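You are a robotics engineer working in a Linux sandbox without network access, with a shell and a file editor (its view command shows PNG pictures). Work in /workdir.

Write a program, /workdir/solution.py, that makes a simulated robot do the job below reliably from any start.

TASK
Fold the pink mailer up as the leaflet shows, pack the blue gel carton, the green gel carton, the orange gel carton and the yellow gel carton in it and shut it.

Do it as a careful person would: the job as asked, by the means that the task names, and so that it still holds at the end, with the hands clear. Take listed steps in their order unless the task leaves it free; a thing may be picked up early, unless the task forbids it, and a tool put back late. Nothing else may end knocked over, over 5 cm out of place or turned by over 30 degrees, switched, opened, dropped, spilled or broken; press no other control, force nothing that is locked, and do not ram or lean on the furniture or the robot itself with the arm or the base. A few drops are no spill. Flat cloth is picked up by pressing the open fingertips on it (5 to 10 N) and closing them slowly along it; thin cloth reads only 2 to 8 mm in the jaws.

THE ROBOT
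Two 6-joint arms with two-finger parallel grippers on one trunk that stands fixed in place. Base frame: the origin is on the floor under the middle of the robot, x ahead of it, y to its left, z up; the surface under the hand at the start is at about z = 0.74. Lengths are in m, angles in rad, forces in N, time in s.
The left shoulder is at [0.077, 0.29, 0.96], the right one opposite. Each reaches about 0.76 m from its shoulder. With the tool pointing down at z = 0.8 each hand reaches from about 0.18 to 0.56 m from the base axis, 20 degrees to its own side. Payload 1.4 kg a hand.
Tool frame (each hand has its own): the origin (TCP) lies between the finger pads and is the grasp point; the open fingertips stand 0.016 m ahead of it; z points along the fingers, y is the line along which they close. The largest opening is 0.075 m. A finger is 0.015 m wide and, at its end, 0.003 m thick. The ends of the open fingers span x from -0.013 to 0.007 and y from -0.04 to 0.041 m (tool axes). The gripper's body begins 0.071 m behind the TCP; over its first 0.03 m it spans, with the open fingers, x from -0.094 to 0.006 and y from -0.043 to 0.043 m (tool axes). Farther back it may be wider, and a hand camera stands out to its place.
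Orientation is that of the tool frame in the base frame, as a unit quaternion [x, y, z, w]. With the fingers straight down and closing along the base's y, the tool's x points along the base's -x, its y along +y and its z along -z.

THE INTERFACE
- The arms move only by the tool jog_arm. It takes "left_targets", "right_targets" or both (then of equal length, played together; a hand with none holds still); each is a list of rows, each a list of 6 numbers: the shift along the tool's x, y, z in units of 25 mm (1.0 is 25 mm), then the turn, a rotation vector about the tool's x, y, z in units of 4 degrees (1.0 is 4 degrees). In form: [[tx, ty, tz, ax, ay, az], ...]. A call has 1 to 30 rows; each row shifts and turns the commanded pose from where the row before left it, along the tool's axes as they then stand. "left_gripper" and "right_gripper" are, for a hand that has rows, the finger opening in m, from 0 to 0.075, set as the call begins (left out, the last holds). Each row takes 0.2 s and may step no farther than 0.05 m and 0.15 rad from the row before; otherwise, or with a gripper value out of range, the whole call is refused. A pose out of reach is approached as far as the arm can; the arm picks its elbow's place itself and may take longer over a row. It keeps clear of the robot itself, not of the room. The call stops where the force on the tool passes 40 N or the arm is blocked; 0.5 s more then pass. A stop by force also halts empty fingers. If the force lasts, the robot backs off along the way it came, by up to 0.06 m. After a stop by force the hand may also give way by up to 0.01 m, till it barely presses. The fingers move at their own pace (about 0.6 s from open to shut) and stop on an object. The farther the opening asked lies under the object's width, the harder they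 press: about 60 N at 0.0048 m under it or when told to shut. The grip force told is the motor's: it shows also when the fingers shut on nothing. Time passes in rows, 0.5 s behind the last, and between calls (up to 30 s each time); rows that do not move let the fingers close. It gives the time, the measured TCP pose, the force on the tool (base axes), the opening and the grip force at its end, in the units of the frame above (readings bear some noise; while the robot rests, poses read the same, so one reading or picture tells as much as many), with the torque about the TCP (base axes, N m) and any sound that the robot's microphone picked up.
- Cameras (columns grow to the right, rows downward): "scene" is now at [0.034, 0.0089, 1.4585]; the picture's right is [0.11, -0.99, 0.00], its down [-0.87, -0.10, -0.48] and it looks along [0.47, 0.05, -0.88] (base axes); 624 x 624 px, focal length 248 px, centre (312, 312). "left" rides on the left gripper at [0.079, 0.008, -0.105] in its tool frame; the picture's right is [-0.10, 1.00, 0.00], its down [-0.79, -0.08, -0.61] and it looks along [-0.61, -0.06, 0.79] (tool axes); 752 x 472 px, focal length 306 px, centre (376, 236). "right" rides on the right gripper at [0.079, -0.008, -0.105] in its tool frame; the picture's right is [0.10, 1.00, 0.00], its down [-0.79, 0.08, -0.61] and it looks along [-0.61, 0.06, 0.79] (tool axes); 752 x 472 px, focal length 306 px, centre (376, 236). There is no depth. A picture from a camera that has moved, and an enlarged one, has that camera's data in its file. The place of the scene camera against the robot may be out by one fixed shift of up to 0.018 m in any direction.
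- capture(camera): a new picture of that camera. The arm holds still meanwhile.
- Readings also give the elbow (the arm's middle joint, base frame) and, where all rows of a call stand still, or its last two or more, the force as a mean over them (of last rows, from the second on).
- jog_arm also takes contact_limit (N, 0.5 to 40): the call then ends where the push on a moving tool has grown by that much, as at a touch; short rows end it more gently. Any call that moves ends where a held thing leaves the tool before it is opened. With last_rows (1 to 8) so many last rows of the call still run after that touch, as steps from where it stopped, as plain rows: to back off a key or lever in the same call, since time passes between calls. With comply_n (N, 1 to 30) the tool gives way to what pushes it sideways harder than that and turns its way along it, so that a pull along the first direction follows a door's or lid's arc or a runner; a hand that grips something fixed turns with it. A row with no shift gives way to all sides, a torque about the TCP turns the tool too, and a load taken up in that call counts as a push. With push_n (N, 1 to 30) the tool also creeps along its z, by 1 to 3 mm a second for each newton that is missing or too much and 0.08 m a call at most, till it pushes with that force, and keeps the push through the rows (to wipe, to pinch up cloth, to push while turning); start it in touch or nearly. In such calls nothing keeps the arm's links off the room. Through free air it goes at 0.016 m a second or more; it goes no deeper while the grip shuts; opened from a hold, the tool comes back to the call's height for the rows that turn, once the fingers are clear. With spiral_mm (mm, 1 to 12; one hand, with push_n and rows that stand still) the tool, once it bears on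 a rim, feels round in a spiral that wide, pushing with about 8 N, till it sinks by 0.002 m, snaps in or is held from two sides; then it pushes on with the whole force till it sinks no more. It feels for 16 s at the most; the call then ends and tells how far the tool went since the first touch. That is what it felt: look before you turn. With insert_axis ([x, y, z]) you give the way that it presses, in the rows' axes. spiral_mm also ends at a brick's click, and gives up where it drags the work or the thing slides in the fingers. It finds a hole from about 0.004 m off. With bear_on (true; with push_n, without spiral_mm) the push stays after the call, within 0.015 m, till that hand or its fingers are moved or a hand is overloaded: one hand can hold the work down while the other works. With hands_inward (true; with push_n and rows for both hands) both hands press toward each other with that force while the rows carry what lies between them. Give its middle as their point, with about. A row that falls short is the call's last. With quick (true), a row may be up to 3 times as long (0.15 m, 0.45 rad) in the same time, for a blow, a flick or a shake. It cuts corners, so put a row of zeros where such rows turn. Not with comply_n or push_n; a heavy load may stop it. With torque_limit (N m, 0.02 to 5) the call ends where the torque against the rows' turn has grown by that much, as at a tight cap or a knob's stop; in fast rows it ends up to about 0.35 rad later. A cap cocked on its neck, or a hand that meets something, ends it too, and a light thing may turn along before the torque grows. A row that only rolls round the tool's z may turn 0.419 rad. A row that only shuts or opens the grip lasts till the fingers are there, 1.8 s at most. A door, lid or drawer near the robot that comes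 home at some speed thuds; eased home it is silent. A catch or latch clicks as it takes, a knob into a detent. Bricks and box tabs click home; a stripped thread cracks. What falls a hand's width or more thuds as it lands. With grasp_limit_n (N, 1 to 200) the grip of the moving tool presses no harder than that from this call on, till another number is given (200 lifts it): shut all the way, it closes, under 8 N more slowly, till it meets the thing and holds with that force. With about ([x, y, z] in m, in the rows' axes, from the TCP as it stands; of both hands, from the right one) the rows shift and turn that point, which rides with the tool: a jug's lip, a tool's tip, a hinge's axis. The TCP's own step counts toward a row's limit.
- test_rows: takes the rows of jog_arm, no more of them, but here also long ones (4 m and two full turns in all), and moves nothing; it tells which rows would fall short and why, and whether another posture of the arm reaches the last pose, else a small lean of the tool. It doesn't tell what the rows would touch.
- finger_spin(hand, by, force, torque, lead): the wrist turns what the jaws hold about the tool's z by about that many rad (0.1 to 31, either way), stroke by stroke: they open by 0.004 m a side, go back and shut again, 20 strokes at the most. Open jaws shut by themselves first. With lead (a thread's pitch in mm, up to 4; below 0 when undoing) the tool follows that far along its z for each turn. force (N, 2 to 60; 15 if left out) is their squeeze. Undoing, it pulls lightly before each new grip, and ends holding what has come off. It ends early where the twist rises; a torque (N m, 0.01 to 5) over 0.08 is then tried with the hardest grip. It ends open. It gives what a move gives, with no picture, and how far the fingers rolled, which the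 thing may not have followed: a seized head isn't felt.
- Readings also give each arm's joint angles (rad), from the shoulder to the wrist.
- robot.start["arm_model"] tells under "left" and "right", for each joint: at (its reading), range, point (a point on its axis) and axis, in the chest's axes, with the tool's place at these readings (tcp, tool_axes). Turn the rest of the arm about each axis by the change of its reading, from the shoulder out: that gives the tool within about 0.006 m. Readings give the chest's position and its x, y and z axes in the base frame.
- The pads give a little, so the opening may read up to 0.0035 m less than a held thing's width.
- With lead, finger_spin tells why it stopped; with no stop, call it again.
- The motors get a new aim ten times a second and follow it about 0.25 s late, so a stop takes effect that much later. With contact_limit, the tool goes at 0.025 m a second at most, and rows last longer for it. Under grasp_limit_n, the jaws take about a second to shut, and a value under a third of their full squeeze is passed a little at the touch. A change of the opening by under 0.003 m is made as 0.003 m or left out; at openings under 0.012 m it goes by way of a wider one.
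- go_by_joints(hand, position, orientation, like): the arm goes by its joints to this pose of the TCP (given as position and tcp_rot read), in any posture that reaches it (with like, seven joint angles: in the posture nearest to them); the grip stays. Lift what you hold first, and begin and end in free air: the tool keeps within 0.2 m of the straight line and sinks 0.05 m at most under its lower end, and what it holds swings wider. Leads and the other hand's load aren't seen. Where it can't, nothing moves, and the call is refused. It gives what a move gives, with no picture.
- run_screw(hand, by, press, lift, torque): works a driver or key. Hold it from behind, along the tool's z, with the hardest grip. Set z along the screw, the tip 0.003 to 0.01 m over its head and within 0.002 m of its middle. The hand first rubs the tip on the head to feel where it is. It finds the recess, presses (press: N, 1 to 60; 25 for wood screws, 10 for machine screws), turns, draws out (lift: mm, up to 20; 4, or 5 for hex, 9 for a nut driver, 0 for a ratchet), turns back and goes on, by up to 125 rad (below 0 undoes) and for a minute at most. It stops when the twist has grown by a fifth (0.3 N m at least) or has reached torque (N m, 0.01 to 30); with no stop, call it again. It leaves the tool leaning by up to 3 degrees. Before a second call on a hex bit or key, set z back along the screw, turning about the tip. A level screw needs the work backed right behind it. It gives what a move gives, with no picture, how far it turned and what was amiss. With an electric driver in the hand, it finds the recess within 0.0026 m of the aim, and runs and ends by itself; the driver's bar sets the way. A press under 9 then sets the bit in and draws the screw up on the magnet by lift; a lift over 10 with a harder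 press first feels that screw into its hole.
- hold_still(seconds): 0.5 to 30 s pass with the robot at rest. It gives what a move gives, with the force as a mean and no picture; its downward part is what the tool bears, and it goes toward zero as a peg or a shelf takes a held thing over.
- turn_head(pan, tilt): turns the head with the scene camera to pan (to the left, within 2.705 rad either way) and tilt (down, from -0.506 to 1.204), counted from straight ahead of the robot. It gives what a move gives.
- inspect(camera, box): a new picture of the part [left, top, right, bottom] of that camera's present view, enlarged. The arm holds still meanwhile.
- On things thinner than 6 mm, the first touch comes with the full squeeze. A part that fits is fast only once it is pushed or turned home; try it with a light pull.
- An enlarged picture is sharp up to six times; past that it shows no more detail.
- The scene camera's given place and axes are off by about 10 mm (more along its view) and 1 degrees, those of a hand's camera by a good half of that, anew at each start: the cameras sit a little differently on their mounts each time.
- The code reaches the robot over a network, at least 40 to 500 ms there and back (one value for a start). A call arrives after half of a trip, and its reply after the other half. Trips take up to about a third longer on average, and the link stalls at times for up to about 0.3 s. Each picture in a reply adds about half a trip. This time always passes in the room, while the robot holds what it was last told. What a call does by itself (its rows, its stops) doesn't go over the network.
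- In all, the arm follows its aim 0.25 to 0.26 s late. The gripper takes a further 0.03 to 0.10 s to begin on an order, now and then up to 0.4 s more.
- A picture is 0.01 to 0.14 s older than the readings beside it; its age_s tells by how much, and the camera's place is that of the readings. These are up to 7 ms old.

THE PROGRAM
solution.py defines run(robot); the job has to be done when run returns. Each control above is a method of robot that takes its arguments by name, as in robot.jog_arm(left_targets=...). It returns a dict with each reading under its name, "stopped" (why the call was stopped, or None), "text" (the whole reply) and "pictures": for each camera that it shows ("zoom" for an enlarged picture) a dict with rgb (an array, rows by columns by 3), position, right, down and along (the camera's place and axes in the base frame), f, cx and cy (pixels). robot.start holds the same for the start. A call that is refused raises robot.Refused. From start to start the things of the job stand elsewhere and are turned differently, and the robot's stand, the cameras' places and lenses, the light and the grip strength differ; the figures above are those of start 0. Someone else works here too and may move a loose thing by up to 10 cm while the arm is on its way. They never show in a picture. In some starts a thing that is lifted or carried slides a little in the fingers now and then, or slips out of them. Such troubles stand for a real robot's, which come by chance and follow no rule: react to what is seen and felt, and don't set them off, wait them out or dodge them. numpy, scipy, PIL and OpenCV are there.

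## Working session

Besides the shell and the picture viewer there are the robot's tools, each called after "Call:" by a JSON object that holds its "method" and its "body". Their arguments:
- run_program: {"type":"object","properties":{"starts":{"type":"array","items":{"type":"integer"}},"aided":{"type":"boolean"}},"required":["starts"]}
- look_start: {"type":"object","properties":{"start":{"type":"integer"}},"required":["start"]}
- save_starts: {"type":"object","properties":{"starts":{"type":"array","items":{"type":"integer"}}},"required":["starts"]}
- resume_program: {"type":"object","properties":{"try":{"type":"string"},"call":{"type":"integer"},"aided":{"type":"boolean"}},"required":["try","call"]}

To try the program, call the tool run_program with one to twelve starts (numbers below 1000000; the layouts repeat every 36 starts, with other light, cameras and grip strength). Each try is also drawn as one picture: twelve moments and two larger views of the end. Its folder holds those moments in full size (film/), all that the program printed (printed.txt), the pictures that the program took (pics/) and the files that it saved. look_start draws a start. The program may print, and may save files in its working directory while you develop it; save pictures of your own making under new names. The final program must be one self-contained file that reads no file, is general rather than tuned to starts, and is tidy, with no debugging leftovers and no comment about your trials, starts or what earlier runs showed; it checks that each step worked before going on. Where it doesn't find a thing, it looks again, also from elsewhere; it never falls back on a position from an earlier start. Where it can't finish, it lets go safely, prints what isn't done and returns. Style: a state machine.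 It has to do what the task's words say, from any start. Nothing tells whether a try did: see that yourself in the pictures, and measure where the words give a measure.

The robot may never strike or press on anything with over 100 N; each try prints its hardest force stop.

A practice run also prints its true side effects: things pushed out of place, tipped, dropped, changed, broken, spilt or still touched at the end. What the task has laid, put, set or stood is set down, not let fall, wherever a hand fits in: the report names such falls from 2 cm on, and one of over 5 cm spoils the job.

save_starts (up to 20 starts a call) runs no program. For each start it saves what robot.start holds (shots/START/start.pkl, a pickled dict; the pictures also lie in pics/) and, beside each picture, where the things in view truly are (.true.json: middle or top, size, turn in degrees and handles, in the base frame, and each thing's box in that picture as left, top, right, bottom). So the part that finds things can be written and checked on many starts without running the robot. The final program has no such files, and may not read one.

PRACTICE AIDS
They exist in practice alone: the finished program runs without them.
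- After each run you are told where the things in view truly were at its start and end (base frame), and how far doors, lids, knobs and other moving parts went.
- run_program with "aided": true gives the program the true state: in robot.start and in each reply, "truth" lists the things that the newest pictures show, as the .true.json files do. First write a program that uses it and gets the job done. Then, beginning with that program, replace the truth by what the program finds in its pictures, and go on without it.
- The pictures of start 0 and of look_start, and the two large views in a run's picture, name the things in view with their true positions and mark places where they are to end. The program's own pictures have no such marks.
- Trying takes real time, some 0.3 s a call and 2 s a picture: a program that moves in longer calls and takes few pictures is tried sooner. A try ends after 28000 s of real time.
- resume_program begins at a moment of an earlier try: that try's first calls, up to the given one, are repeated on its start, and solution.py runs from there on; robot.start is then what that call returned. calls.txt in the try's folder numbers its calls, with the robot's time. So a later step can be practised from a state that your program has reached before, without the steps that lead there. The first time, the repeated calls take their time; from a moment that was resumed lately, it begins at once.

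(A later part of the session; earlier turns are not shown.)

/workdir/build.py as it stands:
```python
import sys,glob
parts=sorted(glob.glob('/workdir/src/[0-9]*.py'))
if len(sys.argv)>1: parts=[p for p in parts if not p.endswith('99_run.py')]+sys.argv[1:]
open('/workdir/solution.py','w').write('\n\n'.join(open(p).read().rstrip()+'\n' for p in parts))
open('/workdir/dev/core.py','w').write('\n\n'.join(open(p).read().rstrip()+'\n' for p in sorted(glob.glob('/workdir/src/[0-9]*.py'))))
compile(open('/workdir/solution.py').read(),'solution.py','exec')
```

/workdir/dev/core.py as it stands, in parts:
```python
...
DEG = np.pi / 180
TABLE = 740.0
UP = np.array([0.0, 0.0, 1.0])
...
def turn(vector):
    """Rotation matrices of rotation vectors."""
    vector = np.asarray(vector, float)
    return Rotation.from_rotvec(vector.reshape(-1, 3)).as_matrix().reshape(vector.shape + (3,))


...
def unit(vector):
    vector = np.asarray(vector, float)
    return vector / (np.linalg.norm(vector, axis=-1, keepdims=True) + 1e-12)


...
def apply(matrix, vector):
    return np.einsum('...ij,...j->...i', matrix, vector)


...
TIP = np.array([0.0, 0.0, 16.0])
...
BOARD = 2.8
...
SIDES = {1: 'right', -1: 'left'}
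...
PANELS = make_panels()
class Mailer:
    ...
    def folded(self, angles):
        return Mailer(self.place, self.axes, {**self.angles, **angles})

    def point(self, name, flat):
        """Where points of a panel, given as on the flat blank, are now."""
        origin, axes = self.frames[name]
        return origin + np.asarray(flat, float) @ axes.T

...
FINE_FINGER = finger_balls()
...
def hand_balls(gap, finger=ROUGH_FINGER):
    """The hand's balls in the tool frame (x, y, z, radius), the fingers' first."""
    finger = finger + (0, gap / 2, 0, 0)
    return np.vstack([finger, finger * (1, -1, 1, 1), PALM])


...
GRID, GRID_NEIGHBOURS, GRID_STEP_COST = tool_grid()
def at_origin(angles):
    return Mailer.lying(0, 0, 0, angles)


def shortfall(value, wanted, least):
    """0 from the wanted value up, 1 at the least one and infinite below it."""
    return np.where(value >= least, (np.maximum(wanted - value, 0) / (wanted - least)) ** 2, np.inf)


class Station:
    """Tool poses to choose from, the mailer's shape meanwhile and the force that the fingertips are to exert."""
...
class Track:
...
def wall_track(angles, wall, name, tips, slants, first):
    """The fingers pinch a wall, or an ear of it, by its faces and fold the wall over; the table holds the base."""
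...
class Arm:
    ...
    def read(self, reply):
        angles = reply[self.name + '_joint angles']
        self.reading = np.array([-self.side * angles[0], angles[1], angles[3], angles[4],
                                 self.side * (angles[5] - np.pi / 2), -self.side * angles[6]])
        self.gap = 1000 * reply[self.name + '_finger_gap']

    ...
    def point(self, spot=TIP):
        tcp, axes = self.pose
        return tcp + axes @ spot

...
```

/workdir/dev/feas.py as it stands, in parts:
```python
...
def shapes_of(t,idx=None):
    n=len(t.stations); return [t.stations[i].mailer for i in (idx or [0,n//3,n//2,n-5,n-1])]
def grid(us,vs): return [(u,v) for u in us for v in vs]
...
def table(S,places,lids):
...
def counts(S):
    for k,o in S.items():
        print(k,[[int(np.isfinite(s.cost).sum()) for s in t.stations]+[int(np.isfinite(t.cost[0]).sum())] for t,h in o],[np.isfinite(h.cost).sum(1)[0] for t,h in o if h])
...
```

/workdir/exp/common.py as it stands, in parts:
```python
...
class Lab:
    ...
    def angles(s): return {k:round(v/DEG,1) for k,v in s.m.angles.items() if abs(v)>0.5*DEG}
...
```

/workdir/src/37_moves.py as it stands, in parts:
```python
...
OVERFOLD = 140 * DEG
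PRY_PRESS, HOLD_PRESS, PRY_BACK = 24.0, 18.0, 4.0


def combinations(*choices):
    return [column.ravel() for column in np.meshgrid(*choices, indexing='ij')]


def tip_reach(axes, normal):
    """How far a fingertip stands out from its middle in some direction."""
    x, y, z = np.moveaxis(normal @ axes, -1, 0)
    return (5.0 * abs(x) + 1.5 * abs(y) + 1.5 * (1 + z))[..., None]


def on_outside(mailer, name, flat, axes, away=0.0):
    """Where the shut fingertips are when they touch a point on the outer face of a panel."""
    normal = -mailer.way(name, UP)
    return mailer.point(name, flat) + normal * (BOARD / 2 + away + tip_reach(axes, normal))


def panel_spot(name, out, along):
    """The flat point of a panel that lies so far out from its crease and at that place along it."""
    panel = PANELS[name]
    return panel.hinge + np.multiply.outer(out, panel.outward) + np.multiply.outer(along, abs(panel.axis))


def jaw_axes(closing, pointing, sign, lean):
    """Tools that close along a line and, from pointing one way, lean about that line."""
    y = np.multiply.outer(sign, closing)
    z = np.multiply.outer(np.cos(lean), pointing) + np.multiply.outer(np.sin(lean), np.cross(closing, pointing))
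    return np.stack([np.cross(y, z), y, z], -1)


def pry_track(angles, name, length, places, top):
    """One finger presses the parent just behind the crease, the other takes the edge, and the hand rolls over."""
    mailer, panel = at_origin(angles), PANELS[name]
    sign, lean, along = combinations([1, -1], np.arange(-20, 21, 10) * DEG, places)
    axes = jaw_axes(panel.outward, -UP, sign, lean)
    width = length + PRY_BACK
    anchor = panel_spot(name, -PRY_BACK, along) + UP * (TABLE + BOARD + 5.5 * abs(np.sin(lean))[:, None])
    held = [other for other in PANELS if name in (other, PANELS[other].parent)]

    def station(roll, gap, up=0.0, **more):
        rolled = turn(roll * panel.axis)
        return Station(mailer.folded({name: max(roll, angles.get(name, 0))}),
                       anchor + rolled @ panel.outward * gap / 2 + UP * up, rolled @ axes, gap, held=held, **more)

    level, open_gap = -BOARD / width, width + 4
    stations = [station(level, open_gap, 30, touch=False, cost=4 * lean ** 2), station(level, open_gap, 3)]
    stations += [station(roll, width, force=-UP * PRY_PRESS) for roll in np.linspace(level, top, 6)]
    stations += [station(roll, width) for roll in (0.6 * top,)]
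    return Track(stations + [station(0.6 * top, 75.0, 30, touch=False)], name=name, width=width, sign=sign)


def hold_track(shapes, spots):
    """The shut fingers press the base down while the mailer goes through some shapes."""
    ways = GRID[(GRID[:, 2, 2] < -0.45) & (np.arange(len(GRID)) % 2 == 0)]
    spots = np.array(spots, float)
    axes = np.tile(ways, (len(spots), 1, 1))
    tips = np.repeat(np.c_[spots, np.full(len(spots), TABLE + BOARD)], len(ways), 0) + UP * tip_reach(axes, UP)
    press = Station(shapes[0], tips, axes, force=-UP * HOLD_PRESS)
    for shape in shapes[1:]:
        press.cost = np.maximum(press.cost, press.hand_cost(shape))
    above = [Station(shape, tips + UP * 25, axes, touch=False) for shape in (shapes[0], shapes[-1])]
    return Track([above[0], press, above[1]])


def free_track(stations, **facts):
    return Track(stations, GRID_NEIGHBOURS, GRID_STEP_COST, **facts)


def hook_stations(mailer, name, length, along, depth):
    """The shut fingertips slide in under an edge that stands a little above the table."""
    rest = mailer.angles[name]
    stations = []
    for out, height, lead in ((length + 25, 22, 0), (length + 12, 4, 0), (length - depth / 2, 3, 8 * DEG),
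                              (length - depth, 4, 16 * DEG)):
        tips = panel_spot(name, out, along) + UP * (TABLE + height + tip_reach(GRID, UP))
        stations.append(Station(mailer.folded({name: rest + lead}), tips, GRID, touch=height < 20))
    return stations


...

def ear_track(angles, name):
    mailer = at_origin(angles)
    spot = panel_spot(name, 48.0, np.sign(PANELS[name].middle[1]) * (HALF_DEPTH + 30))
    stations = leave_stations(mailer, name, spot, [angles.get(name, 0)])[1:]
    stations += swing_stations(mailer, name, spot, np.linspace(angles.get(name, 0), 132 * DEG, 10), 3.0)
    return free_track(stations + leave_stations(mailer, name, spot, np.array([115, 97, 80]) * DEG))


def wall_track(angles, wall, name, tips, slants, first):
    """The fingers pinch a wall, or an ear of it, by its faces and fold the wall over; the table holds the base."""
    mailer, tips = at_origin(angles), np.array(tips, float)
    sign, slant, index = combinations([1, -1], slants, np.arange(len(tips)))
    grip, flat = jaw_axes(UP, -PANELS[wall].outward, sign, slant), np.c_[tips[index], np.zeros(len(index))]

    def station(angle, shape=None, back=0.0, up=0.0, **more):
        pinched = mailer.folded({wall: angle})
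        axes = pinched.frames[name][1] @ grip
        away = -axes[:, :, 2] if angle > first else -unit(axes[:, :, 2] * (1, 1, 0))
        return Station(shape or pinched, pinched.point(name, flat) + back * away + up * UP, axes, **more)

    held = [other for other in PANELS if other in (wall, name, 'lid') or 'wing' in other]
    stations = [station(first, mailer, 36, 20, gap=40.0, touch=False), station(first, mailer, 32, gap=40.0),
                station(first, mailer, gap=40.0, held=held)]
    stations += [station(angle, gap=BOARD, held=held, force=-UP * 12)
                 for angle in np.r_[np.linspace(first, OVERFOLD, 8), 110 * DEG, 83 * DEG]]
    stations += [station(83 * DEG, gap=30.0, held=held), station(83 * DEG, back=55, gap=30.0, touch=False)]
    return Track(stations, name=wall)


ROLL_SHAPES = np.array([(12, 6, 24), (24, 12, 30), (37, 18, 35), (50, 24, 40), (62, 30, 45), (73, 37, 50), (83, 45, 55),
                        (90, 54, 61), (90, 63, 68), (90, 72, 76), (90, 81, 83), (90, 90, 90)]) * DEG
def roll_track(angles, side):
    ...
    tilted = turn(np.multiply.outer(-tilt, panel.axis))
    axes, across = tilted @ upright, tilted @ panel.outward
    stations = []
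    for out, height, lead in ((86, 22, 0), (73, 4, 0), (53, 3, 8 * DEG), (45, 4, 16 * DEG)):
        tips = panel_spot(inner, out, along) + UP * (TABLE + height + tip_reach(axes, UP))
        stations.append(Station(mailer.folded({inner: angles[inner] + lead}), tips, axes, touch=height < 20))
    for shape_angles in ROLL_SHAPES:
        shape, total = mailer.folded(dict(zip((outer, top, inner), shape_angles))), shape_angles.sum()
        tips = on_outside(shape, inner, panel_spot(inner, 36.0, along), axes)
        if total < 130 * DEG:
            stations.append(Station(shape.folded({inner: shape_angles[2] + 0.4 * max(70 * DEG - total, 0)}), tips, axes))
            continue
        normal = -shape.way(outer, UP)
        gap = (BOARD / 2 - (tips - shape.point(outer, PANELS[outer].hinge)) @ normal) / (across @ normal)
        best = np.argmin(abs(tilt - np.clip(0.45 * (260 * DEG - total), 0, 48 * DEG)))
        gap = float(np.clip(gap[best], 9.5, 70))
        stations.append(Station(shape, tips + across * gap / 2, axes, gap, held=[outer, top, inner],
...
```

```bash
cd /workdir && head -16 runs/021_start7/printed.txt | cut -c1-170; tail -3 runs/021_start7/calls.txt | cut -c1-200; ls runs/021_start7/pics runs/021_start7/film
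```

```text
front left sg -1 lean -20 at [-60.  -62.5   3.3] press 26 squeeze 20
 near   t 28 gap 66.1 f 0.5 A [-3.   0.6  5.1] B [63.   0.8  2.3] roll -2 F [2.  0.8 5. ] {} [0.2 0.1]
 press  t 30 gap 66.1 f 0.3 A [ 0.9  8.6 -3.1] B [67.   9.  -4.4] roll -1 F [ 0.1  1.1 26.9] {} [0.2 0.1]
 shut   t 37 gap 61.2 f 18.1 A [ 5.2  7.6 -2.2] B [66.4  8.4 -3.4] roll -1 F [ 1.6 -1.  27.1] {} [0.2 0.1]
 roll   t 40 gap 58.5 f 19.1 A [6.3 6.5 0.3] B [64.2  7.   9. ] roll 8 F [ 2.3 -0.3 25.5] {'front': 9.8} [0.2 0.1]
 roll   t 42 gap 58.5 f 19.3 A [3.1 4.9 1.8] B [58.2  5.2 21.4] roll 20 F [ 4.4 -0.1 24.2] {'front': 21.3} [0.2 0.1]
 roll   t 44 gap 58.5 f 18.8 A [0.5 2.3 2.3] B [51.9  2.7 30.3] roll 29 F [ 4.5  0.9 25.3] {'front': 30.6} [0.2 0.1]
 roll   t 46 gap 58.1 f 18.8 A [-0.6  1.6  2.2] B [45.1  2.  38.1] roll 38 F [ 4.2 -0.2 23.9] {'front': 40.4} [0.2 0.1]
 roll   t 48 gap 58.1 f 18.4 A [-1.2  1.2  0.6] B [37.5  1.8 43.9] roll 48 F [ 4.6  1.7 25.2] {'front': 50.5} [0.2 0.1]
 held   t 59 gap 58.1 f 18.5 A [-2.   1.5  0.6] B [36.7  2.  43.9] roll 48 F [ 3.6  2.2 25.1] {'front': 50.6} [0.1 0.3]
 off    t 64 gap 74.9 f 0.0 A [-17.6  12.   31.9] B [45.1 12.  72.8] roll 33 F [ 0.6  0.1 -2.1] {'front': 26.2} [-0.3  0.1]
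back left sg 1 lean 20 at [-117.    62.5    3.3] press 26 squeeze 20
 near   t 88 gap 63.8 f 0.6 A [-4.2 -2.9  3.2] B [59.5 -3.1  0.4] roll -2 F [-1.  -1.5  3.6] {'front': 26.2} [ 0.2 -0.3]
 press  t 89 gap 63.8 f 0.1 A [-5.6 -6.9 -1.2] B [58.2 -7.1 -3.6] roll -2 F [ 0.7  1.1 24.1] {'front': 26.2} [ 0.2 -0.3]
 shut   t 94 gap 54.7 f 18.6 A [ 2.7 -5.7 -1.7] B [57.4 -6.2 -3. ] roll -1 F [ 0.3 -0.1 23.1] {'front': 26.2} [ 0.3 -0.7]
 roll   t 96 gap 54.7 f 18.4 A [-0.2 -6.7 -1.8] B [54.1 -7.   4.7] roll 7 F [ 3.4  1.8 21.7] {'front': 26.2, 'back': 8.1} [ 0.3 -0.7]
45 105.5 s capture
46 114.7 s hold_still
47 117.0 s jog_arm
runs/021_start7/film:
00_0s.png
01_11s.png
02_23s.png
03_30s.png
04_44s.png
05_59s.png
06_70s.png
07_77s.png
08_89s.png
09_96s.png
10_105s.png
11_117s.png

runs/021_start7/pics:
000_left.json
000_left.png
000_right.json
000_right.png
000_scene.json
000_scene.png
006_scene.json
006_scene.png
027_left.json
027_left.png
028_scene.json
028_scene.png
037_scene.json
037_scene.png
058_left.json
058_left.png
059_scene.json
059_scene.png
```

View /workdir/runs/021_start7/film.png

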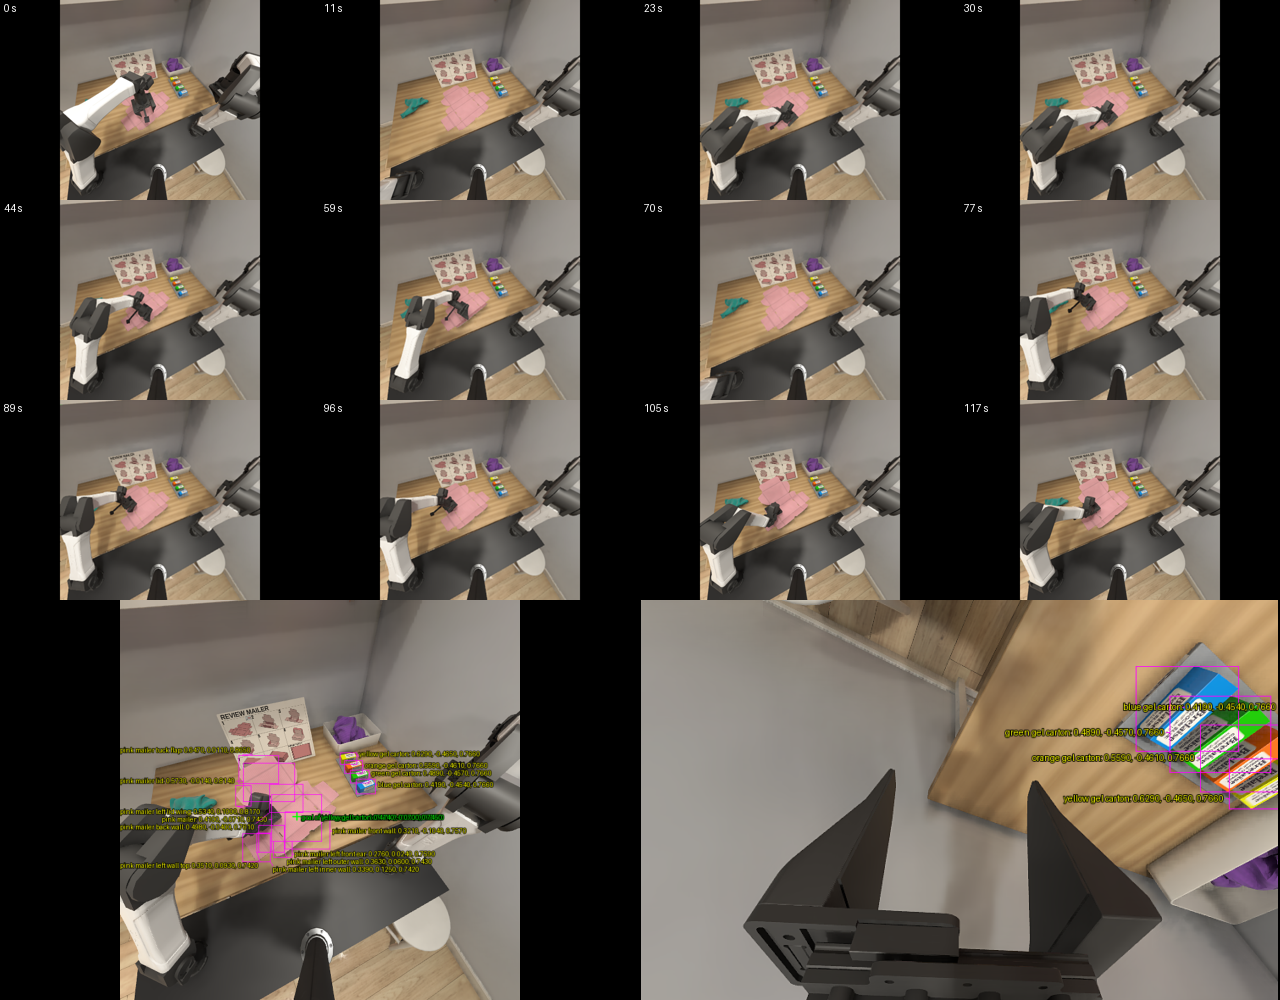

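```bash
cd /workdir
python3 - <<'E'
p='/workdir/src/37_moves.py'; s=open(p).read()
a=s.index('def on_outside'); b=s.index('def panel_spot')
s=s[:a]+'''def on_outside(mailer, name, flat, axes):
    """Where the shut fingertips are when they lie at a point behind a panel and the fingers touch its face or edge.

    Also gives how far the tips then stand off the panel.
    """
    panel, balls = PANELS[name], hand_balls(0, FINE_FINGER)[:2 * len(FINE_FINGER)]
    local = np.reshape(flat, (-1, 1, 3)) + (balls[:, :3] - TIP) @ np.swapaxes(mailer.frames[name][1].T @ axes, -1, -2)
    beyond = np.maximum((local @ panel.normals.T - panel.offsets).max(-1), 0)
    radii = balls[:, 3]
    depth = np.where(beyond < radii, local[..., 2] + np.sqrt(np.maximum(radii ** 2 - beyond ** 2, 0)), 0).max(-1)
    return mailer.point(name, flat - np.multiply.outer(depth + BOARD / 2, UP)), depth


'''+s[b:]
a=s.index('def hook_stations'); b=s.index('def ear_track')
s=s[:a]+'''def push_station(mailer, name, spot, push=0.0, away=0.0, back=0.0):
    """The shut fingers touch the outside of a panel, or stand away from it or drawn back."""
    tips, depth = on_outside(mailer, name, spot, GRID)
    normal = mailer.way(name, UP)
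    return Station(mailer, tips - away * normal - back * GRID[:, :, 2], GRID, touch=not back, force=push * normal,
                   held=[] if away else [name], cost=0.3 * shortfall(-depth, -5.0, -12.0))


def stroke_track(angles, crease, name, spot, way_in, last, push):
    """The shut fingers come in behind a panel, push it till a crease has the last angle and let it spring back."""
    mailer, rest, spot = at_origin(angles), angles.get(crease, 0.0), np.array([*spot, 0.0])
    stations = [push_station(mailer, name, spot, away=3.0)]
    for step in (0.5 * np.array([*way_in, 0.0]), np.array([*way_in, 0.0])):
        tips = stations[-1].tcp + GRID @ TIP + mailer.way(name, step)
        tips[:, 2:] = np.maximum(tips[:, 2:], TABLE + 4 + tip_reach(GRID, UP))
        stations.insert(0, Station(mailer, tips, GRID))
    stations.insert(0, Station(mailer, tips - 25 * GRID[:, :, 2], GRID, touch=False))
    for angle in np.linspace(rest, last, 2 + int((last - rest) / (14 * DEG))):
        stations.append(push_station(mailer.folded({crease: angle}), name, spot, push))
    for angle in np.linspace(last, kept(last), 4)[1:]:
        stations.append(push_station(mailer.folded({crease: angle}), name, spot))
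    stations.append(push_station(mailer.folded({crease: kept(last)}), name, spot, away=12.0, back=25.0))
    return free_track(stations)


'''+s[b:]
a=s.index('def ear_track'); b=s.index('def wall_track')
s=s[:a]+s[b:]
s=s.replace("def combinations(",'''def kept(angle):
    """The angle that a crease springs back to from a fold."""
    return 0.64 * (angle - 10 * DEG)


def combinations(''')
s=s.replace("tips = on_outside(shape, inner, panel_spot(inner, 36.0, along), axes)","tips = on_outside(shape, inner, panel_spot(inner, 36.0, along), axes)[0]")
open(p,'w').write(s)
E
python3 build.py exp/common.py && cat > dev/f2.py <<'E'
from feas import *
S={}
def H(t,spots): return hold_track(shapes_of(t,[0,5,7,-6,-5]),spots)
HB=grid([-90,0,90],[-50,0])+grid([-140,140],[-50,30])
for rest in (26,32):
  A={'back':rest*DEG,'front':83*DEG}
  for nm,part,spot,way in (('w','wing',(112,152),(20,-18)),('e','back ear',(116,114),(16,24)),('E','back ear',(128,112),(14,26))):
    T=[stroke_track(A,'back',f'{SIDES[sd]} {part}',(sd*spot[0],spot[1]),(sd*way[0],way[1]),115*DEG,7) for sd in (1,-1)]
    S[f'{nm}{rest}h']=[(t,H(t,HB)) for t in T]
T=[stroke_track({'back':67*DEG,'front':83*DEG},'back','back',(u,116),(0,0),140*DEG,10) for u in (-85,85)]
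S['B2']=[(t,None) for t in T]
S['B2h']=[(t,H(t,HB)) for t in T]
T=[stroke_track({'front':26*DEG,'back':26*DEG},'front','front',(u,-114),(0,-28),140*DEG,10) for u in (-80,0,80)]
S['F']=[(t,H(t,grid([-80,0,80],[10,50]))) for t in T]
counts({k:v[:1] for k,v in S.items()}); table(S,[(400,-70),(350,0),(380,80),(340,150)],[-20,0,30,60])
E
cd dev && python3 f2.py
```

```text
w26h [[160, 64, 32, 0, 0, 24, 111, 262, 395, 557, 712, 871, 677, 472, 287, 384, 0]] [np.int64(68)]
e26h [[161, 84, 40, 0, 0, 3, 49, 142, 273, 406, 568, 714, 535, 341, 169, 296, 0]] [np.int64(68)]
E26h [[293, 161, 118, 0, 0, 9, 61, 158, 292, 435, 596, 743, 561, 369, 185, 326, 0]] [np.int64(68)]
w32h [[214, 92, 54, 0, 2, 71, 211, 361, 530, 705, 871, 677, 472, 287, 384, 0]] [np.int64(64)]
e32h [[205, 99, 60, 0, 0, 19, 115, 246, 383, 555, 714, 535, 341, 169, 296, 0]] [np.int64(64)]
E32h [[315, 175, 121, 2, 3, 34, 129, 257, 407, 580, 743, 561, 369, 185, 326, 67]] [np.int64(64)]
B2 [[221, 130, 130, 130, 110, 215, 342, 483, 615, 755, 864, 696, 467, 262, 485, 211]] []
B2h [[221, 130, 130, 130, 110, 215, 342, 483, 615, 755, 864, 696, 467, 262, 485, 211]] [np.int64(24)]
F [[1172, 960, 855, 35, 43, 143, 273, 448, 648, 799, 953, 1110, 1241, 1300, 1188, 953, 727, 814, 464]] [np.int64(1328)]
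                      w26h    e26h    E26h    w32h    e32h    E32h      B2     B2h       F
 400  -70 lid -20     -       -       -       -       -       -      0.08R   0.13R   0.17R 1.5s
 400  -70 lid   0     -       -       -       -       -       -       -       -       -    1.1s
 400  -70 lid  30     -       -       -       -       -       -      0.02L   0.08L   0.09R 1.1s
 400  -70 lid  60     -       -       -       -       -       -      0.01L    -      0.03R 0.9s
 350    0 lid -20     -       -       -       -       -      0.15R   0.02R   0.07R    -    1.2s
 350    0 lid   0     -       -       -       -       -       -       -       -       -    1.2s
 350    0 lid  30     -       -       -       -       -      0.19L   0.02L   0.07L    -    1.3s
 350    0 lid  60     -       -       -       -       -       -      0.01L    -      0.03R 1.2s
 380   80 lid -20     -       -       -       -       -      0.30R   0.02R   0.08R    -    1.0s
 380   80 lid   0     -       -       -       -       -       -       -       -       -    1.2s
 380   80 lid  30     -       -       -       -       -      0.15L   0.03L   0.08L   0.15R 1.6s
 380   80 lid  60     -       -       -       -       -       -      0.01L    -      0.04R 1.4s
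 340  150 lid -20     -       -       -       -       -       -      0.02R   0.07R    -    1.0s
 340  150 lid   0     -       -       -       -       -       -      0.08R   0.13R    -    1.1s
 340  150 lid  30     -       -       -       -       -      0.15L   0.05L   0.10L    -    1.3s
 340  150 lid  60     -       -       -       -       -       -      0.01L    -      0.05R 1.5s
```

```bash
cd /workdir && cat > dev/f2.py <<'E'
from feas import *
S={}
for rest,first in((26,45),(26,55),(32,55)):
    S[f'back{rest}{first}']=[(wall_track({'back':rest*DEG,'front':83*DEG},'back',nm+' back ear',[(sd*u,v) for u in(128,136,144) for v in(96,102,108)],-sd*np.arange(30,76,5)*DEG,first*DEG),None) for sd,nm in SIDES.items()]
for rest,first in((26,45),(26,55)):
    S[f'Fe{rest}{first}']=[(wall_track({'back':26*DEG,'front':rest*DEG},'front',nm+' front ear',[(sd*u,-v) for u in(120,136) for v in(96,104)],sd*np.arange(-30,76,7.5)*DEG,first*DEG),None) for sd,nm in SIDES.items()]
    S[f'F{rest}{first}']=[(wall_track({'back':26*DEG,'front':rest*DEG},'front','front',[(u,-102) for u in(-80,-40,0,40,80)],np.arange(-60,61,10)*DEG,first*DEG),None)]
counts({k:v[:1] for k,v in S.items()}); table(S,[(400,-70),(350,0),(380,80),(340,150)],[-40,-20,0,20,40,60,80])
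E
cd dev && python3 f2.py
```

```text
back2645 [[98, 33, 55, 12, 23, 31, 34, 32, 25, 21, 8, 28, 34, 34, 141, 8]] []
back2655 [[123, 83, 87, 21, 28, 34, 34, 32, 24, 21, 8, 28, 34, 34, 141, 8]] []
back3255 [[116, 60, 87, 21, 28, 34, 34, 32, 24, 21, 8, 28, 34, 34, 141, 8]] []
Fe2645 [[90, 86, 84, 86, 90, 94, 96, 94, 94, 89, 84, 94, 96, 94, 108, 80]] []
F2645 [[70, 86, 66, 56, 56, 56, 56, 56, 56, 56, 56, 56, 56, 76, 114, 52]] []
Fe2655 [[89, 88, 88, 90, 94, 94, 95, 94, 93, 88, 84, 94, 96, 94, 108, 76]] []
F2655 [[90, 90, 70, 56, 56, 56, 56, 56, 56, 56, 56, 56, 56, 76, 114, 54]] []
                     B2645   B2655   B3255  Fe2645   F2645  Fe2655   F2655
 400  -70 lid -40     -       -       -      0.03R   0.02R   0.03R   0.02R 0.2s
 400  -70 lid -20     -       -       -       -       -      0.10R    -    0.2s
 400  -70 lid   0     -       -       -       -       -      0.65L   0.70L 0.0s
 400  -70 lid  20     -       -       -       -       -       -       -    0.2s
 400  -70 lid  40     -       -       -       -       -       -      0.07L 0.2s
 400  -70 lid  60     -       -       -       -       -       -       -    0.1s
 400  -70 lid  80     -       -       -       -      0.08R    -      0.08R 0.1s
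 350    0 lid -40     -       -       -       -       -      0.03R    -    0.2s
 350    0 lid -20     -       -       -       -       -       -       -    0.2s
 350    0 lid   0     -       -       -       -       -       -       -    0.1s
 350    0 lid  20     -       -       -       -       -       -       -    0.2s
 350    0 lid  40     -       -       -       -       -      0.03L    -    0.2s
 350    0 lid  60     -       -       -       -       -       -      0.08L 0.1s
 350    0 lid  80     -       -       -       -       -       -       -    0.0s
 380   80 lid -40     -       -       -       -       -       -      0.12R 0.3s
 380   80 lid -20     -       -       -       -       -       -       -    0.2s
 380   80 lid   0     -       -       -       -       -       -       -    0.1s
 380   80 lid  20     -       -       -       -       -       -       -    0.2s
 380   80 lid  40     -       -       -      0.03L   0.34L   0.02L   0.02L 0.2s
 380   80 lid  60     -       -       -      0.04L   0.04L   0.03L   0.02L 0.2s
 380   80 lid  80     -       -       -       -       -       -      0.07L 0.1s
 340  150 lid -40     -       -       -       -       -       -       -    0.3s
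 340  150 lid -20     -       -       -       -       -       -       -    0.2s
 340  150 lid   0     -      0.12R   0.12R    -       -       -       -    0.3s
 340  150 lid  20     -       -       -       -       -       -       -    0.3s
 340  150 lid  40     -       -       -      0.07L    -      0.02L    -    0.2s
 340  150 lid  60     -       -       -      0.02L   0.30L   0.02L   0.03L 0.2s
 340  150 lid  80     -       -       -      0.04L   0.06L   0.02L   0.02L 0.1s
```

```bash
cd /workdir && cat >> src/37_moves.py <<'E'


def pinch_track(shapes, name, tips, slants, folds, gap=26.0):
    """The fingers pinch a panel by its faces and take it through some shapes.

    folds gives for each shape the range of angles that the pinched panel's own crease may have.
    """
    panel, tips = PANELS[name], np.array(tips, float)
    steps = np.arange(min(low for low, _ in folds), max(high for _, high in folds) + DEG, 10 * DEG)
    sign, slant, index, fold = combinations([1, -1], slants, np.arange(len(tips)), steps)
    grip, flat = jaw_axes(UP, -panel.outward, sign, slant), np.c_[tips[index], np.zeros(len(index))]

    def station(shape, span, back=0.0, **more):
        origin, parent = shape.frames[panel.parent]
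        own = parent @ turn(np.multiply.outer(fold, panel.axis))
        points = origin + parent @ panel.hinge + apply(own, flat - panel.hinge - back * grip[:, :, 2])
        allowed = (fold > span[0] - 5.01 * DEG) & (fold < span[1] + 5.01 * DEG)
        return Station(shape.folded({name: np.mean(span)}), points, own @ grip, held=[name],
                       cost=np.where(allowed, 0, np.inf), **more)

    stations = [station(shapes[0], folds[0], 50, gap=gap, touch=False), station(shapes[0], folds[0], gap=gap)]
    stations += [station(shape, span, gap=BOARD) for shape, span in zip(shapes, folds)]
    stations += [station(shapes[-1], folds[-1], gap=gap), station(shapes[-1], folds[-1], 50, gap=gap, touch=False)]
    index = np.arange(len(fold))
    change = np.clip(index[:, None] % len(steps) + np.arange(-2, 3), 0, len(steps) - 1) - index[:, None] % len(steps)
    return Track(stations, index[:, None] + change, 0.02 * change ** 2, fold=fold)
E
sed -i 's/cost=0.3 \* shortfall(-depth, -5.0, -12.0))/cost=0.3 * shortfall(-depth, -5.0, -20.0))/' src/37_moves.py
python3 build.py exp/common.py && cat > dev/f2.py <<'E'
from feas import *
S={}
def H(t,spots,idx): return hold_track(shapes_of(t,idx),spots)
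HB=grid([-90,0,90],[-50,0])+grid([-140,140],[-50,30])
for top in (104,120,140):
    m=at_origin({'front':26*DEG}); backs=np.r_[np.linspace(29,top,7),kept(top*DEG)/DEG+15,kept(top*DEG)/DEG]*DEG
    T=[pinch_track([m.folded({'back':a}) for a in backs],nm+' wing',[(sd*120,195),(sd*120,218),(sd*116,170)],-sd*np.arange(-40,71,10)*DEG,[(0,0)]+[(0,20*DEG)]*8) for sd,nm in SIDES.items()]
    S[f'wp{top}']=[(t,None) for t in T]
    S[f'wp{top}h']=[(t,H(t,HB,[0,5,7,8,-1])) for t in T]
for rest in (50,58,67):
    T=[stroke_track({'back':rest*DEG,'front':26*DEG},'back','back',(u,116),(0,0),140*DEG,10) for u in (-95,95)]
    S[f'B{rest}']=[(t,None) for t in T]
    S[f'B{rest}h']=[(t,H(t,HB,[0,5,7,-6,-5])) for t in T]
counts({k:v[:1] for k,v in S.items()}); table(S,[(400,-70),(350,0),(380,80),(340,150)],[-20,0,20,40,60,80])
E
cd dev && python3 f2.py
```

```text
wp104 [[21, 19, 19, 98, 97, 96, 93, 92, 89, 95, 98, 96, 101, 19]] []
wp104h [[21, 19, 19, 98, 97, 96, 93, 92, 89, 95, 98, 96, 101, 19]] [np.int64(1493)]
wp120 [[21, 19, 19, 99, 98, 96, 92, 88, 78, 92, 96, 95, 99, 19]] []
wp120h [[21, 19, 19, 99, 98, 96, 92, 88, 78, 92, 96, 95, 99, 19]] [np.int64(709)]
wp140 [[21, 19, 19, 97, 96, 92, 90, 76, 49, 91, 93, 93, 96, 19]] []
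wp140h [[21, 19, 19, 97, 96, 92, 90, 76, 49, 91, 93, 93, 96, 19]] [np.int64(142)]
B50 [[76, 22, 22, 22, 17, 97, 199, 336, 484, 629, 763, 888, 712, 490, 279, 519, 55]] []
B50h [[76, 22, 22, 22, 17, 97, 199, 336, 484, 629, 763, 888, 712, 490, 279, 519, 55]] [np.int64(106)]
B58 [[136, 75, 75, 75, 63, 167, 298, 457, 605, 761, 888, 712, 490, 279, 519, 125]] []
B58h [[136, 75, 75, 75, 63, 167, 298, 457, 605, 761, 888, 712, 490, 279, 519, 125]] [np.int64(98)]
B67 [[228, 146, 146, 146, 127, 231, 363, 505, 648, 770, 888, 712, 490, 279, 519, 223]] []
B67h [[228, 146, 146, 146, 127, 231, 363, 505, 648, 770, 888, 712, 490, 279, 519, 223]] [np.int64(100)]
                     wp104  wp104h   wp120  wp120h   wp140  wp140h     B50    B50h     B58    B58h     B67    B67h
 400  -70 lid -20     -       -       -       -       -       -       -       -      0.35R   0.39R   0.07R   0.11R 0.4s
 400  -70 lid   0     -       -       -       -       -       -       -       -       -       -       -       -    0.3s
 400  -70 lid  20    0.09L   0.10L   0.11L   0.12L    -       -       -       -      0.04L   0.07L   0.02L   0.06L 0.6s
 400  -70 lid  40    0.00L   0.01L   0.00L   0.01L    -       -      0.03L   0.07L   0.01L   0.05L   0.01L   0.05L 0.8s
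 400  -70 lid  60     -       -       -       -       -       -      0.01L   0.05L   0.01L   0.05L   0.01L   0.05L 1.0s
 400  -70 lid  80     -       -       -       -       -       -      0.01L   0.05L   0.01L   0.05L   0.01L   0.05L 0.9s
 350    0 lid -20     -       -       -       -       -       -       -       -      0.03R   0.07R   0.02R   0.06R 0.4s
 350    0 lid   0     -       -       -       -       -       -       -       -       -       -       -       -    0.5s
 350    0 lid  20     -       -       -       -       -       -       -       -      0.03L   0.07L   0.02L   0.06L 0.4s
 350    0 lid  40    0.01L   0.02L    -       -       -       -      0.04L   0.08L   0.01L   0.05L   0.01L   0.05L 1.0s
 350    0 lid  60     -       -       -       -       -       -      0.02L   0.06L   0.01L   0.05L   0.01L   0.05L 1.2s
 350    0 lid  80     -       -       -       -       -       -      0.01L   0.06L   0.01L   0.05L   0.01L   0.05L 0.9s
 380   80 lid -20    0.08R   0.08R   0.11R   0.12R    -       -       -       -      0.03R   0.07R   0.02R   0.06R 0.6s
 380   80 lid   0     -       -       -       -       -       -       -       -       -       -      0.27R   0.31R 0.3s
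 380   80 lid  20     -       -       -       -       -       -       -       -      0.19L   0.24L   0.07L   0.11L 0.4s
 380   80 lid  40     -       -       -       -       -       -      0.14L   0.18L   0.03L   0.07L   0.02L   0.06L 0.6s
 380   80 lid  60     -       -       -       -       -       -      0.01L   0.06L   0.01L   0.05L   0.01L   0.05L 1.0s
 380   80 lid  80     -       -       -       -       -       -      0.01L   0.06L   0.01L   0.06L   0.01L   0.05L 1.0s
 340  150 lid -20    0.00R   0.01R   0.01R   0.02R    -       -      0.06R   0.10R   0.02R   0.06R   0.02R   0.06R 0.8s
 340  150 lid   0     -       -       -       -       -       -       -       -       -       -      0.07R   0.11R 0.4s
 340  150 lid  20     -       -       -       -       -       -       -       -       -       -      0.15L   0.19L 0.4s
 340  150 lid  40     -       -       -       -       -       -       -       -      0.05L   0.10L   0.03L   0.08L 0.7s
 340  150 lid  60     -       -       -       -       -       -      0.08L   0.12L   0.02L   0.06L   0.01L   0.06L 1.0s
 340  150 lid  80     -       -       -       -       -       -      0.02L   0.07L   0.01L   0.06L   0.01L   0.06L 1.2s
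```

```bash
cd /workdir && python3 - <<'E'
p='/workdir/src/37_moves.py'; s=open(p).read()
a=s.index('def pry_track'); b=s.index('def hold_track')
s=s[:a]+'''def pry_track(angles, name, length, places, top):
    """One finger presses the parent just behind the crease, the other takes the edge, and the hand rolls over."""
    mailer, panel, rest = at_origin(angles), PANELS[name], angles.get(name, 0.0)
    sign, lean, along = combinations([1, -1], np.arange(-30, 31, 7.5) * DEG, places)
    axes = jaw_axes(panel.outward, -UP, sign, lean)
    width = length * np.cos(rest) + BOARD / 2 * np.sin(rest) + PRY_BACK
    anchor = panel_spot(name, -PRY_BACK, along) + UP * (TABLE + BOARD + 5.5 * abs(np.sin(lean))[:, None])
    held = [other for other in PANELS if name in (other, PANELS[other].parent) and other != 'lid']

    def station(roll, angle, gap, back=0.0, **more):
        rolled = turn(roll * panel.axis)
        return Station(mailer.folded({name: angle}), anchor + rolled @ (panel.outward * gap / 2 + UP * back),
                       rolled @ axes, gap, held=held + ['lid'] * (angle < 5 * DEG), **more)

    level = -BOARD / width if rest < 5 * DEG else 0.0
    stations = [station(level, rest, width + 4, 30 + 2 * length * np.sin(rest), touch=False, cost=8 * lean ** 2),
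                station(level, rest, width + 4, 3)]
    stations += [station(roll, rest + roll - level, width, force=-UP * PRY_PRESS) for roll in np.linspace(level, top, 6)]
    stations += [station(top, kept(rest + top), 75.0, back, touch=back < 10) for back in (2, 35)]
    return Track(stations, name=name, width=width, sign=sign)


'''+s[b:]
open(p,'w').write(s)
E
python3 build.py exp/common.py && cat > dev/f2.py <<'E'
from feas import *
S={}
for rest,top in ((0,55),(26,55),(30,50),(30,60),(36,55)):
    S[f'p{rest}-{top}']=[(pry_track({'back':rest*DEG},'back',60.6,[-130,-124,-117.,117,124,130],top*DEG),None)]
counts({k:v[:1] for k,v in S.items()}); table(S,[(400,-70),(350,0),(380,80),(340,150)],[-20,0,20,40,60,80])
E
cd dev && python3 f2.py
```

```text
Traceback (most recent call last):
  File "/workdir/dev/f2.py", line 4, in <module>
    S[f'p{rest}-{top}']=[(pry_track({'back':rest*DEG},'back',60.6,[-130,-124,-117.,117,124,130],top*DEG),None)]
                          ~~~~~~~~~^^^^^^^^^^^^^^^^^^^^^^^^^^^^^^^^^^^^^^^^^^^^^^^^^^^^^^^^^^^^^^^^^^^^^
  File "/workdir/dev/core.py", line 629, in pry_track
    stations += [station(roll, rest + roll - level, width, force=-UP * PRY_PRESS) for roll in np.linspace(level, top, 6)]
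                 ~~~~~~~^^^^^^^^^^^^^^^^^^^^^^^^^^^^^^^^^^^^^^^^^^^^^^^^^^^^^^^^^
  File "/workdir/dev/core.py", line 624, in station
    rolled @ axes, gap, held=held + ['lid'] * (angle < 5 * DEG), **more)
                                    ~~~~~~~~^~~~~~~~~~~~~~~~~~~
TypeError: can't multiply sequence by non-int of type 'numpy.bool'
```

```bash
cd /workdir && sed -i "s/held=held + \['lid'\] \* (angle < 5 \* DEG)/held=held/" src/37_moves.py && python3 build.py exp/common.py && cd dev && python3 f2.py
```

```text
p0-55 [[108, 108, 108, 108, 108, 108, 84, 48, 96, 108, 48]] []
p26-55 [[108, 28, 40, 40, 36, 30, 20, 4, 96, 108, 4]] []
p30-50 [[108, 22, 32, 30, 28, 26, 22, 10, 96, 108, 10]] []
p30-60 [[108, 22, 32, 30, 28, 24, 10, 0, 84, 108, 0]] []
p36-55 [[108, 18, 22, 22, 20, 18, 12, 4, 96, 108, 4]] []
                     p0-55  p26-55  p30-50  p30-60  p36-55
 400  -70 lid -20    0.30R   0.87R   0.60R    -      0.90R 0.1s
 400  -70 lid   0    0.32R   0.38R   0.31R    -      0.38R 0.1s
 400  -70 lid  20    0.28L   0.38R   0.33R    -      0.42R 0.1s
 400  -70 lid  40    0.25L    -       -       -       -    0.0s
 400  -70 lid  60    0.42R    -       -       -       -    0.1s
 400  -70 lid  80    0.32R    -       -       -       -    0.1s
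 350    0 lid -20    0.29R   0.37L   0.30L    -      0.37L 0.1s
 350    0 lid   0    0.31R   0.41L   0.34L    -      0.42L 0.1s
 350    0 lid  20    0.29L   0.37R   0.30R    -      0.37R 0.1s
 350    0 lid  40    0.27L    -       -       -       -    0.0s
 350    0 lid  60    0.27L    -       -       -       -    0.1s
 350    0 lid  80    0.42R    -       -       -       -    0.1s
 380   80 lid -20    0.28R   0.35L   0.29L    -      0.35L 0.1s
 380   80 lid   0    0.31L   0.37L   0.31L    -      0.37L 0.1s
 380   80 lid  20    0.29L    -      0.65L    -       -    0.0s
 380   80 lid  40    0.27L    -       -       -       -    0.0s
 380   80 lid  60    0.26L    -       -       -       -    0.0s
 380   80 lid  80    0.26L    -       -       -       -    0.0s
 340  150 lid -20    0.32L   0.33L   0.27L    -      0.33L 0.1s
 340  150 lid   0    0.30R   0.36L   0.28L    -      0.36L 0.1s
 340  150 lid  20    0.29L   0.46R   0.39R    -      0.49R 0.1s
 340  150 lid  40    0.27L    -       -       -       -    0.0s
 340  150 lid  60    0.26L    -       -       -       -    0.0s
 340  150 lid  80    0.25L    -       -       -       -    0.0s
```

```bash
cd /workdir && python3 - <<'E'
p='/workdir/src/37_moves.py'; s=open(p).read()
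a=s.index('def wall_track'); b=s.index('ROLL_SHAPES =')
s=s[:a]+'''def stepping(count, steps, reach=1):
    """Neighbours and their costs for ways whose last choice, one of some steps, may change from station to station."""
    index = np.arange(count)[:, None]
    change = np.clip(index % steps + np.arange(-reach, reach + 1), 0, steps - 1) - index % steps
    return index + change, 0.02 * change ** 2


def wall_track(angles, wall, name, edges, slants, first, last=OVERFOLD):
    """The fingers pinch a wall, or an ear of it, by its faces and fold the wall over; the table holds the base."""
    mailer, panel, edges = at_origin(angles), PANELS[name], np.c_[edges, np.zeros(len(edges))]
    bends = np.arange(-30, 31, 10) * DEG if name != wall else np.zeros(1)
    sign, slant, index, bend = combinations([1, -1], slants, np.arange(len(edges)), bends)
    grip = jaw_axes(UP, -PANELS[wall].outward, sign, slant)
    flat = edges[index] + PINCH_DEPTH * grip[:, :, 2]

    def pinch(angle):
        origin, parent = mailer.folded({wall: angle}).frames[wall]
        own = parent @ turn(np.multiply.outer(bend, panel.axis))
        return origin + parent @ panel.hinge + apply(own, flat - panel.hinge), own @ grip

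    def folding(angle, gap=BOARD, back=0.0, **more):
        tips, axes = pinch(angle)
        jammed = bend > (max(85 * DEG - angle, 0) + DEG if gap == BOARD else 11 * DEG)
        return Station(mailer.folded({wall: angle}), tips - back * axes[:, :, 2], axes, gap,
                       cost=np.where(jammed, np.inf, 0.2 * bend ** 2), **more)

    axes, held = pinch(first)[1], [wall, name]
    tips = mailer.point(name, edges[index]) + PINCH_DEPTH * axes[:, :, 2] + 16 * sign[:, None] * axes[:, :, 1]
    away = -unit(axes[:, :, 2] * (1, 1, 0))
    stations = [Station(mailer, tips + 50 * away + 15 * UP, axes, 48.0, touch=False),
                Station(mailer, tips + 20 * away, axes, 48.0), Station(mailer, tips, axes, 48.0)]
    stations += [folding(angle, held=held, force=-UP * WALL_PRESS)
                 for angle in np.r_[np.linspace(first, last, 7), 115 * DEG, 98 * DEG, kept(last)]]
    stations += [folding(kept(last), 30.0, held=held), folding(kept(last), 30.0, 55.0, touch=False)]
    neighbours, step_cost = stepping(len(bend), len(bends))
    return Track(stations, neighbours, step_cost, name=wall)


'''+s[b:]
s=s.replace("PRY_PRESS, HOLD_PRESS, PRY_BACK = 24.0, 18.0, 4.0","PRY_PRESS, HOLD_PRESS, WALL_PRESS = 24.0, 18.0, 12.0\nPRY_BACK, PINCH_DEPTH = 4.0, 28.0")
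open(p,'w').write(s)
E
python3 build.py exp/common.py && cat > dev/f2.py <<'E'
from feas import *
S={}
EDGE=[(132,126),(143,125),(155,118),(167,108)]
for first,last in((60,140),(70,140),(70,130),(70,120)):
    S[f'B{first}{last}']=[(wall_track({'back':29*DEG,'front':83*DEG},'back',nm+' back ear',[(sd*u,v) for u,v in EDGE],-sd*np.arange(30,76,5)*DEG,first*DEG,last*DEG),None) for sd,nm in SIDES.items()]
for first,last in((60,140),(70,140),(70,130)):
    S[f'F{first}{last}']=[(wall_track({'back':29*DEG,'front':29*DEG},'front',nm+' front ear',[(sd*u,-v) for u,v in EDGE],sd*np.arange(-30,76,7.5)*DEG,first*DEG,last*DEG),None) for sd,nm in SIDES.items()]+[(wall_track({'back':29*DEG,'front':29*DEG},'front','front',[(u,-129.5) for u in(-80,-40,0,40,80)],np.arange(-60,61,10)*DEG,first*DEG,last*DEG),None)]
counts({k:v[:1] for k,v in S.items()}); table(S,[(400,-70),(350,0),(380,80),(340,150),(300,200)],[-20,0,20,40,60,80])
E
cd dev && python3 f2.py
```

```text
B60140 [[241, 52, 23, 34, 24, 38, 53, 70, 77, 76, 69, 51, 32, 48, 304, 2]] []
B70140 [[263, 67, 35, 18, 28, 43, 61, 70, 76, 76, 69, 51, 32, 48, 304, 0]] []
B70130 [[263, 67, 35, 18, 27, 45, 53, 66, 72, 76, 69, 51, 20, 34, 286, 0]] []
B70120 [[263, 67, 35, 18, 24, 38, 47, 59, 69, 72, 69, 51, 18, 27, 271, 0]] []
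F60140 [[606, 296, 229, 510, 451, 379, 394, 408, 415, 402, 409, 391, 371, 464, 543, 299]] []
F70140 [[400, 242, 232, 442, 367, 383, 400, 412, 414, 402, 409, 391, 371, 464, 543, 181]] []
F70130 [[400, 242, 232, 442, 365, 383, 394, 405, 413, 413, 409, 391, 356, 451, 530, 181]] []
                    B60140  B70140  B70130  B70120  F60140  F70140  F70130
 400  -70 lid -20     -       -       -       -      0.05L   0.03R   0.02R 0.3s
 400  -70 lid   0     -       -       -       -      0.04L   0.04L   0.03L 0.3s
 400  -70 lid  20     -       -       -       -      0.12R   0.03L   0.03L 0.3s
 400  -70 lid  40     -       -       -       -      0.10L   0.03L   0.03L 0.3s
 400  -70 lid  60     -       -       -       -       -       -       -    0.4s
 400  -70 lid  80     -       -       -       -      0.05R   0.05R   0.02R 0.4s
 350    0 lid -20     -       -       -       -      0.09L   0.05L   0.03R 0.5s
 350    0 lid   0     -       -       -       -       -      0.08L   0.07L 0.4s
 350    0 lid  20     -       -       -       -      0.09R   0.05R   0.03L 0.4s
 350    0 lid  40     -       -       -       -      0.03L   0.03L   0.03L 0.4s
 350    0 lid  60     -       -       -       -      0.22L   0.17L   0.17L 0.4s
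 350    0 lid  80     -       -       -       -       -      0.06L   0.06L 0.5s
 380   80 lid -20     -       -       -       -      0.10L   0.08R   0.06R 0.4s
 380   80 lid   0     -       -       -       -      0.05R   0.03R   0.03R 0.3s
 380   80 lid  20     -       -       -       -      0.04L   0.03L   0.03L 0.3s
 380   80 lid  40     -       -       -       -      0.02L   0.03L   0.03L 0.4s
 380   80 lid  60     -       -       -       -      0.03L   0.03L   0.03L 0.3s
 380   80 lid  80     -       -       -       -      0.03L   0.03L   0.03L 0.4s
 340  150 lid -20     -       -       -       -      0.08L   0.09L   0.05L 0.5s
 340  150 lid   0    0.38L    -       -       -       -      0.19L   0.19L 0.5s
 340  150 lid  20     -       -       -       -      0.05R   0.03L   0.03L 0.4s
 340  150 lid  40     -       -       -       -      0.02L   0.03L   0.03L 0.4s
 340  150 lid  60     -       -       -       -      0.02L   0.03L   0.03L 0.4s
 340  150 lid  80     -       -       -       -      0.02L   0.03L   0.03L 0.3s
 300  200 lid -20     -       -       -       -      0.18L   0.08L   0.07L 0.6s
 300  200 lid   0    0.38L    -       -       -       -       -       -    0.6s
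 300  200 lid  20     -       -       -       -      0.08R   0.04R   0.04R 0.5s
 300  200 lid  40     -       -       -       -      0.03L   0.03L   0.03L 0.4s
 300  200 lid  60     -       -       -       -      0.02L   0.03L   0.03L 0.4s
 300  200 lid  80     -       -       -       -      0.02L   0.03L   0.03L 0.3s
```

```bash
cd /workdir && cat > dev/f3.py <<'E'
from feas import *
EDGE=[(132,126),(143,125),(155,118),(167,108),(167,96)]
sl=np.arange(20,91,5)
t=wall_track({'back':29*DEG,'front':83*DEG},'back','right back ear',EDGE,-sl*DEG,60*DEG)
C=np.array([s.cost for s in t.stations]).reshape(len(t.stations),2,len(sl),len(EDGE),7)
ok=np.isfinite(C).any(-1)
for sg in(0,1):
  print('sign',sg,'x axis',t.stations[6].axes.reshape(2,len(sl),len(EDGE),7,3,3)[sg,6,0,3][:,0])
  for i,s in enumerate(sl): print(s,' '.join(''.join('#' if o else '.' for o in ok[:,sg,i,e]) for e in range(len(EDGE))))
E
cd dev && python3 f3.py
```

```text
sign 0 x axis [ 0.6  0.1 -0.8]
20 ............... ............... ..............# ............... ...............
25 ............... ..............# ..............# #.............# ...............
30 ..............# ..............# #.............# #.............# ...............
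35 ..............# #.............# #.............# #.............# #.............#
40 #.............# #.............# #.............# #.............# #.............#
45 #.............# #.............# #.............# #.............# #.............#
50 #.............# ##............# ##............# #............## #............##
55 #.............# ##............# ###..........## #.....######.## #.....######..#
60 ##............# ##............# ###..........## #..##.######..# #..#...####...#
65 ##............# ##...........## ###...######..# #..#...####...# #..#...####....
70 ##............# ##....#####...# #..#...####...# #..#...####.... #.......###....
75 ............... #......####.... #......####.... ........###.... ........##.....
80 ............... ........##..... ........##..... ........##..... .........#.....
85 ............... ........##..... ........##..... .........#..... .........#.....
90 ............... .........#..... .........#..... .........#..... .........#.....
sign 1 x axis [-0.6 -0.1  0.8]
20 ###............ ###............ #.............# #.............# ..............#
25 ###...........# ###...........# #.............# #.............# ..............#
30 ###...........# ###...........# #.............# #.............# ..............#
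35 ###...........# ###...........# #.............# #.............# ..............#
40 ###...........# ###.########### #...########### #....########## ......######..#
45 ##..########### ############### #..############ #..############ ...#..######..#
50 ##.############ ############### #..############ #..#########.## ...#..#####...#
55 #..############ #..############ #..############ #..#..######..# .......####...#
60 #..############ #..############ #..#..######..# ...#...####...# ........###...#
65 ...#..######..# ...#..######..# ...#...####...# .......####...# ........##.....
70 .......####...# .......####...# .......####...# ........##..... .........#.....
75 ........##..... ........##..... ........##..... ........##..... .........#.....
80 .........#..... .........#..... .........#..... .........#..... ...............
85 ............... ............... ............... ............... ...............
90 ............... ............... ............... ............... ...............
```

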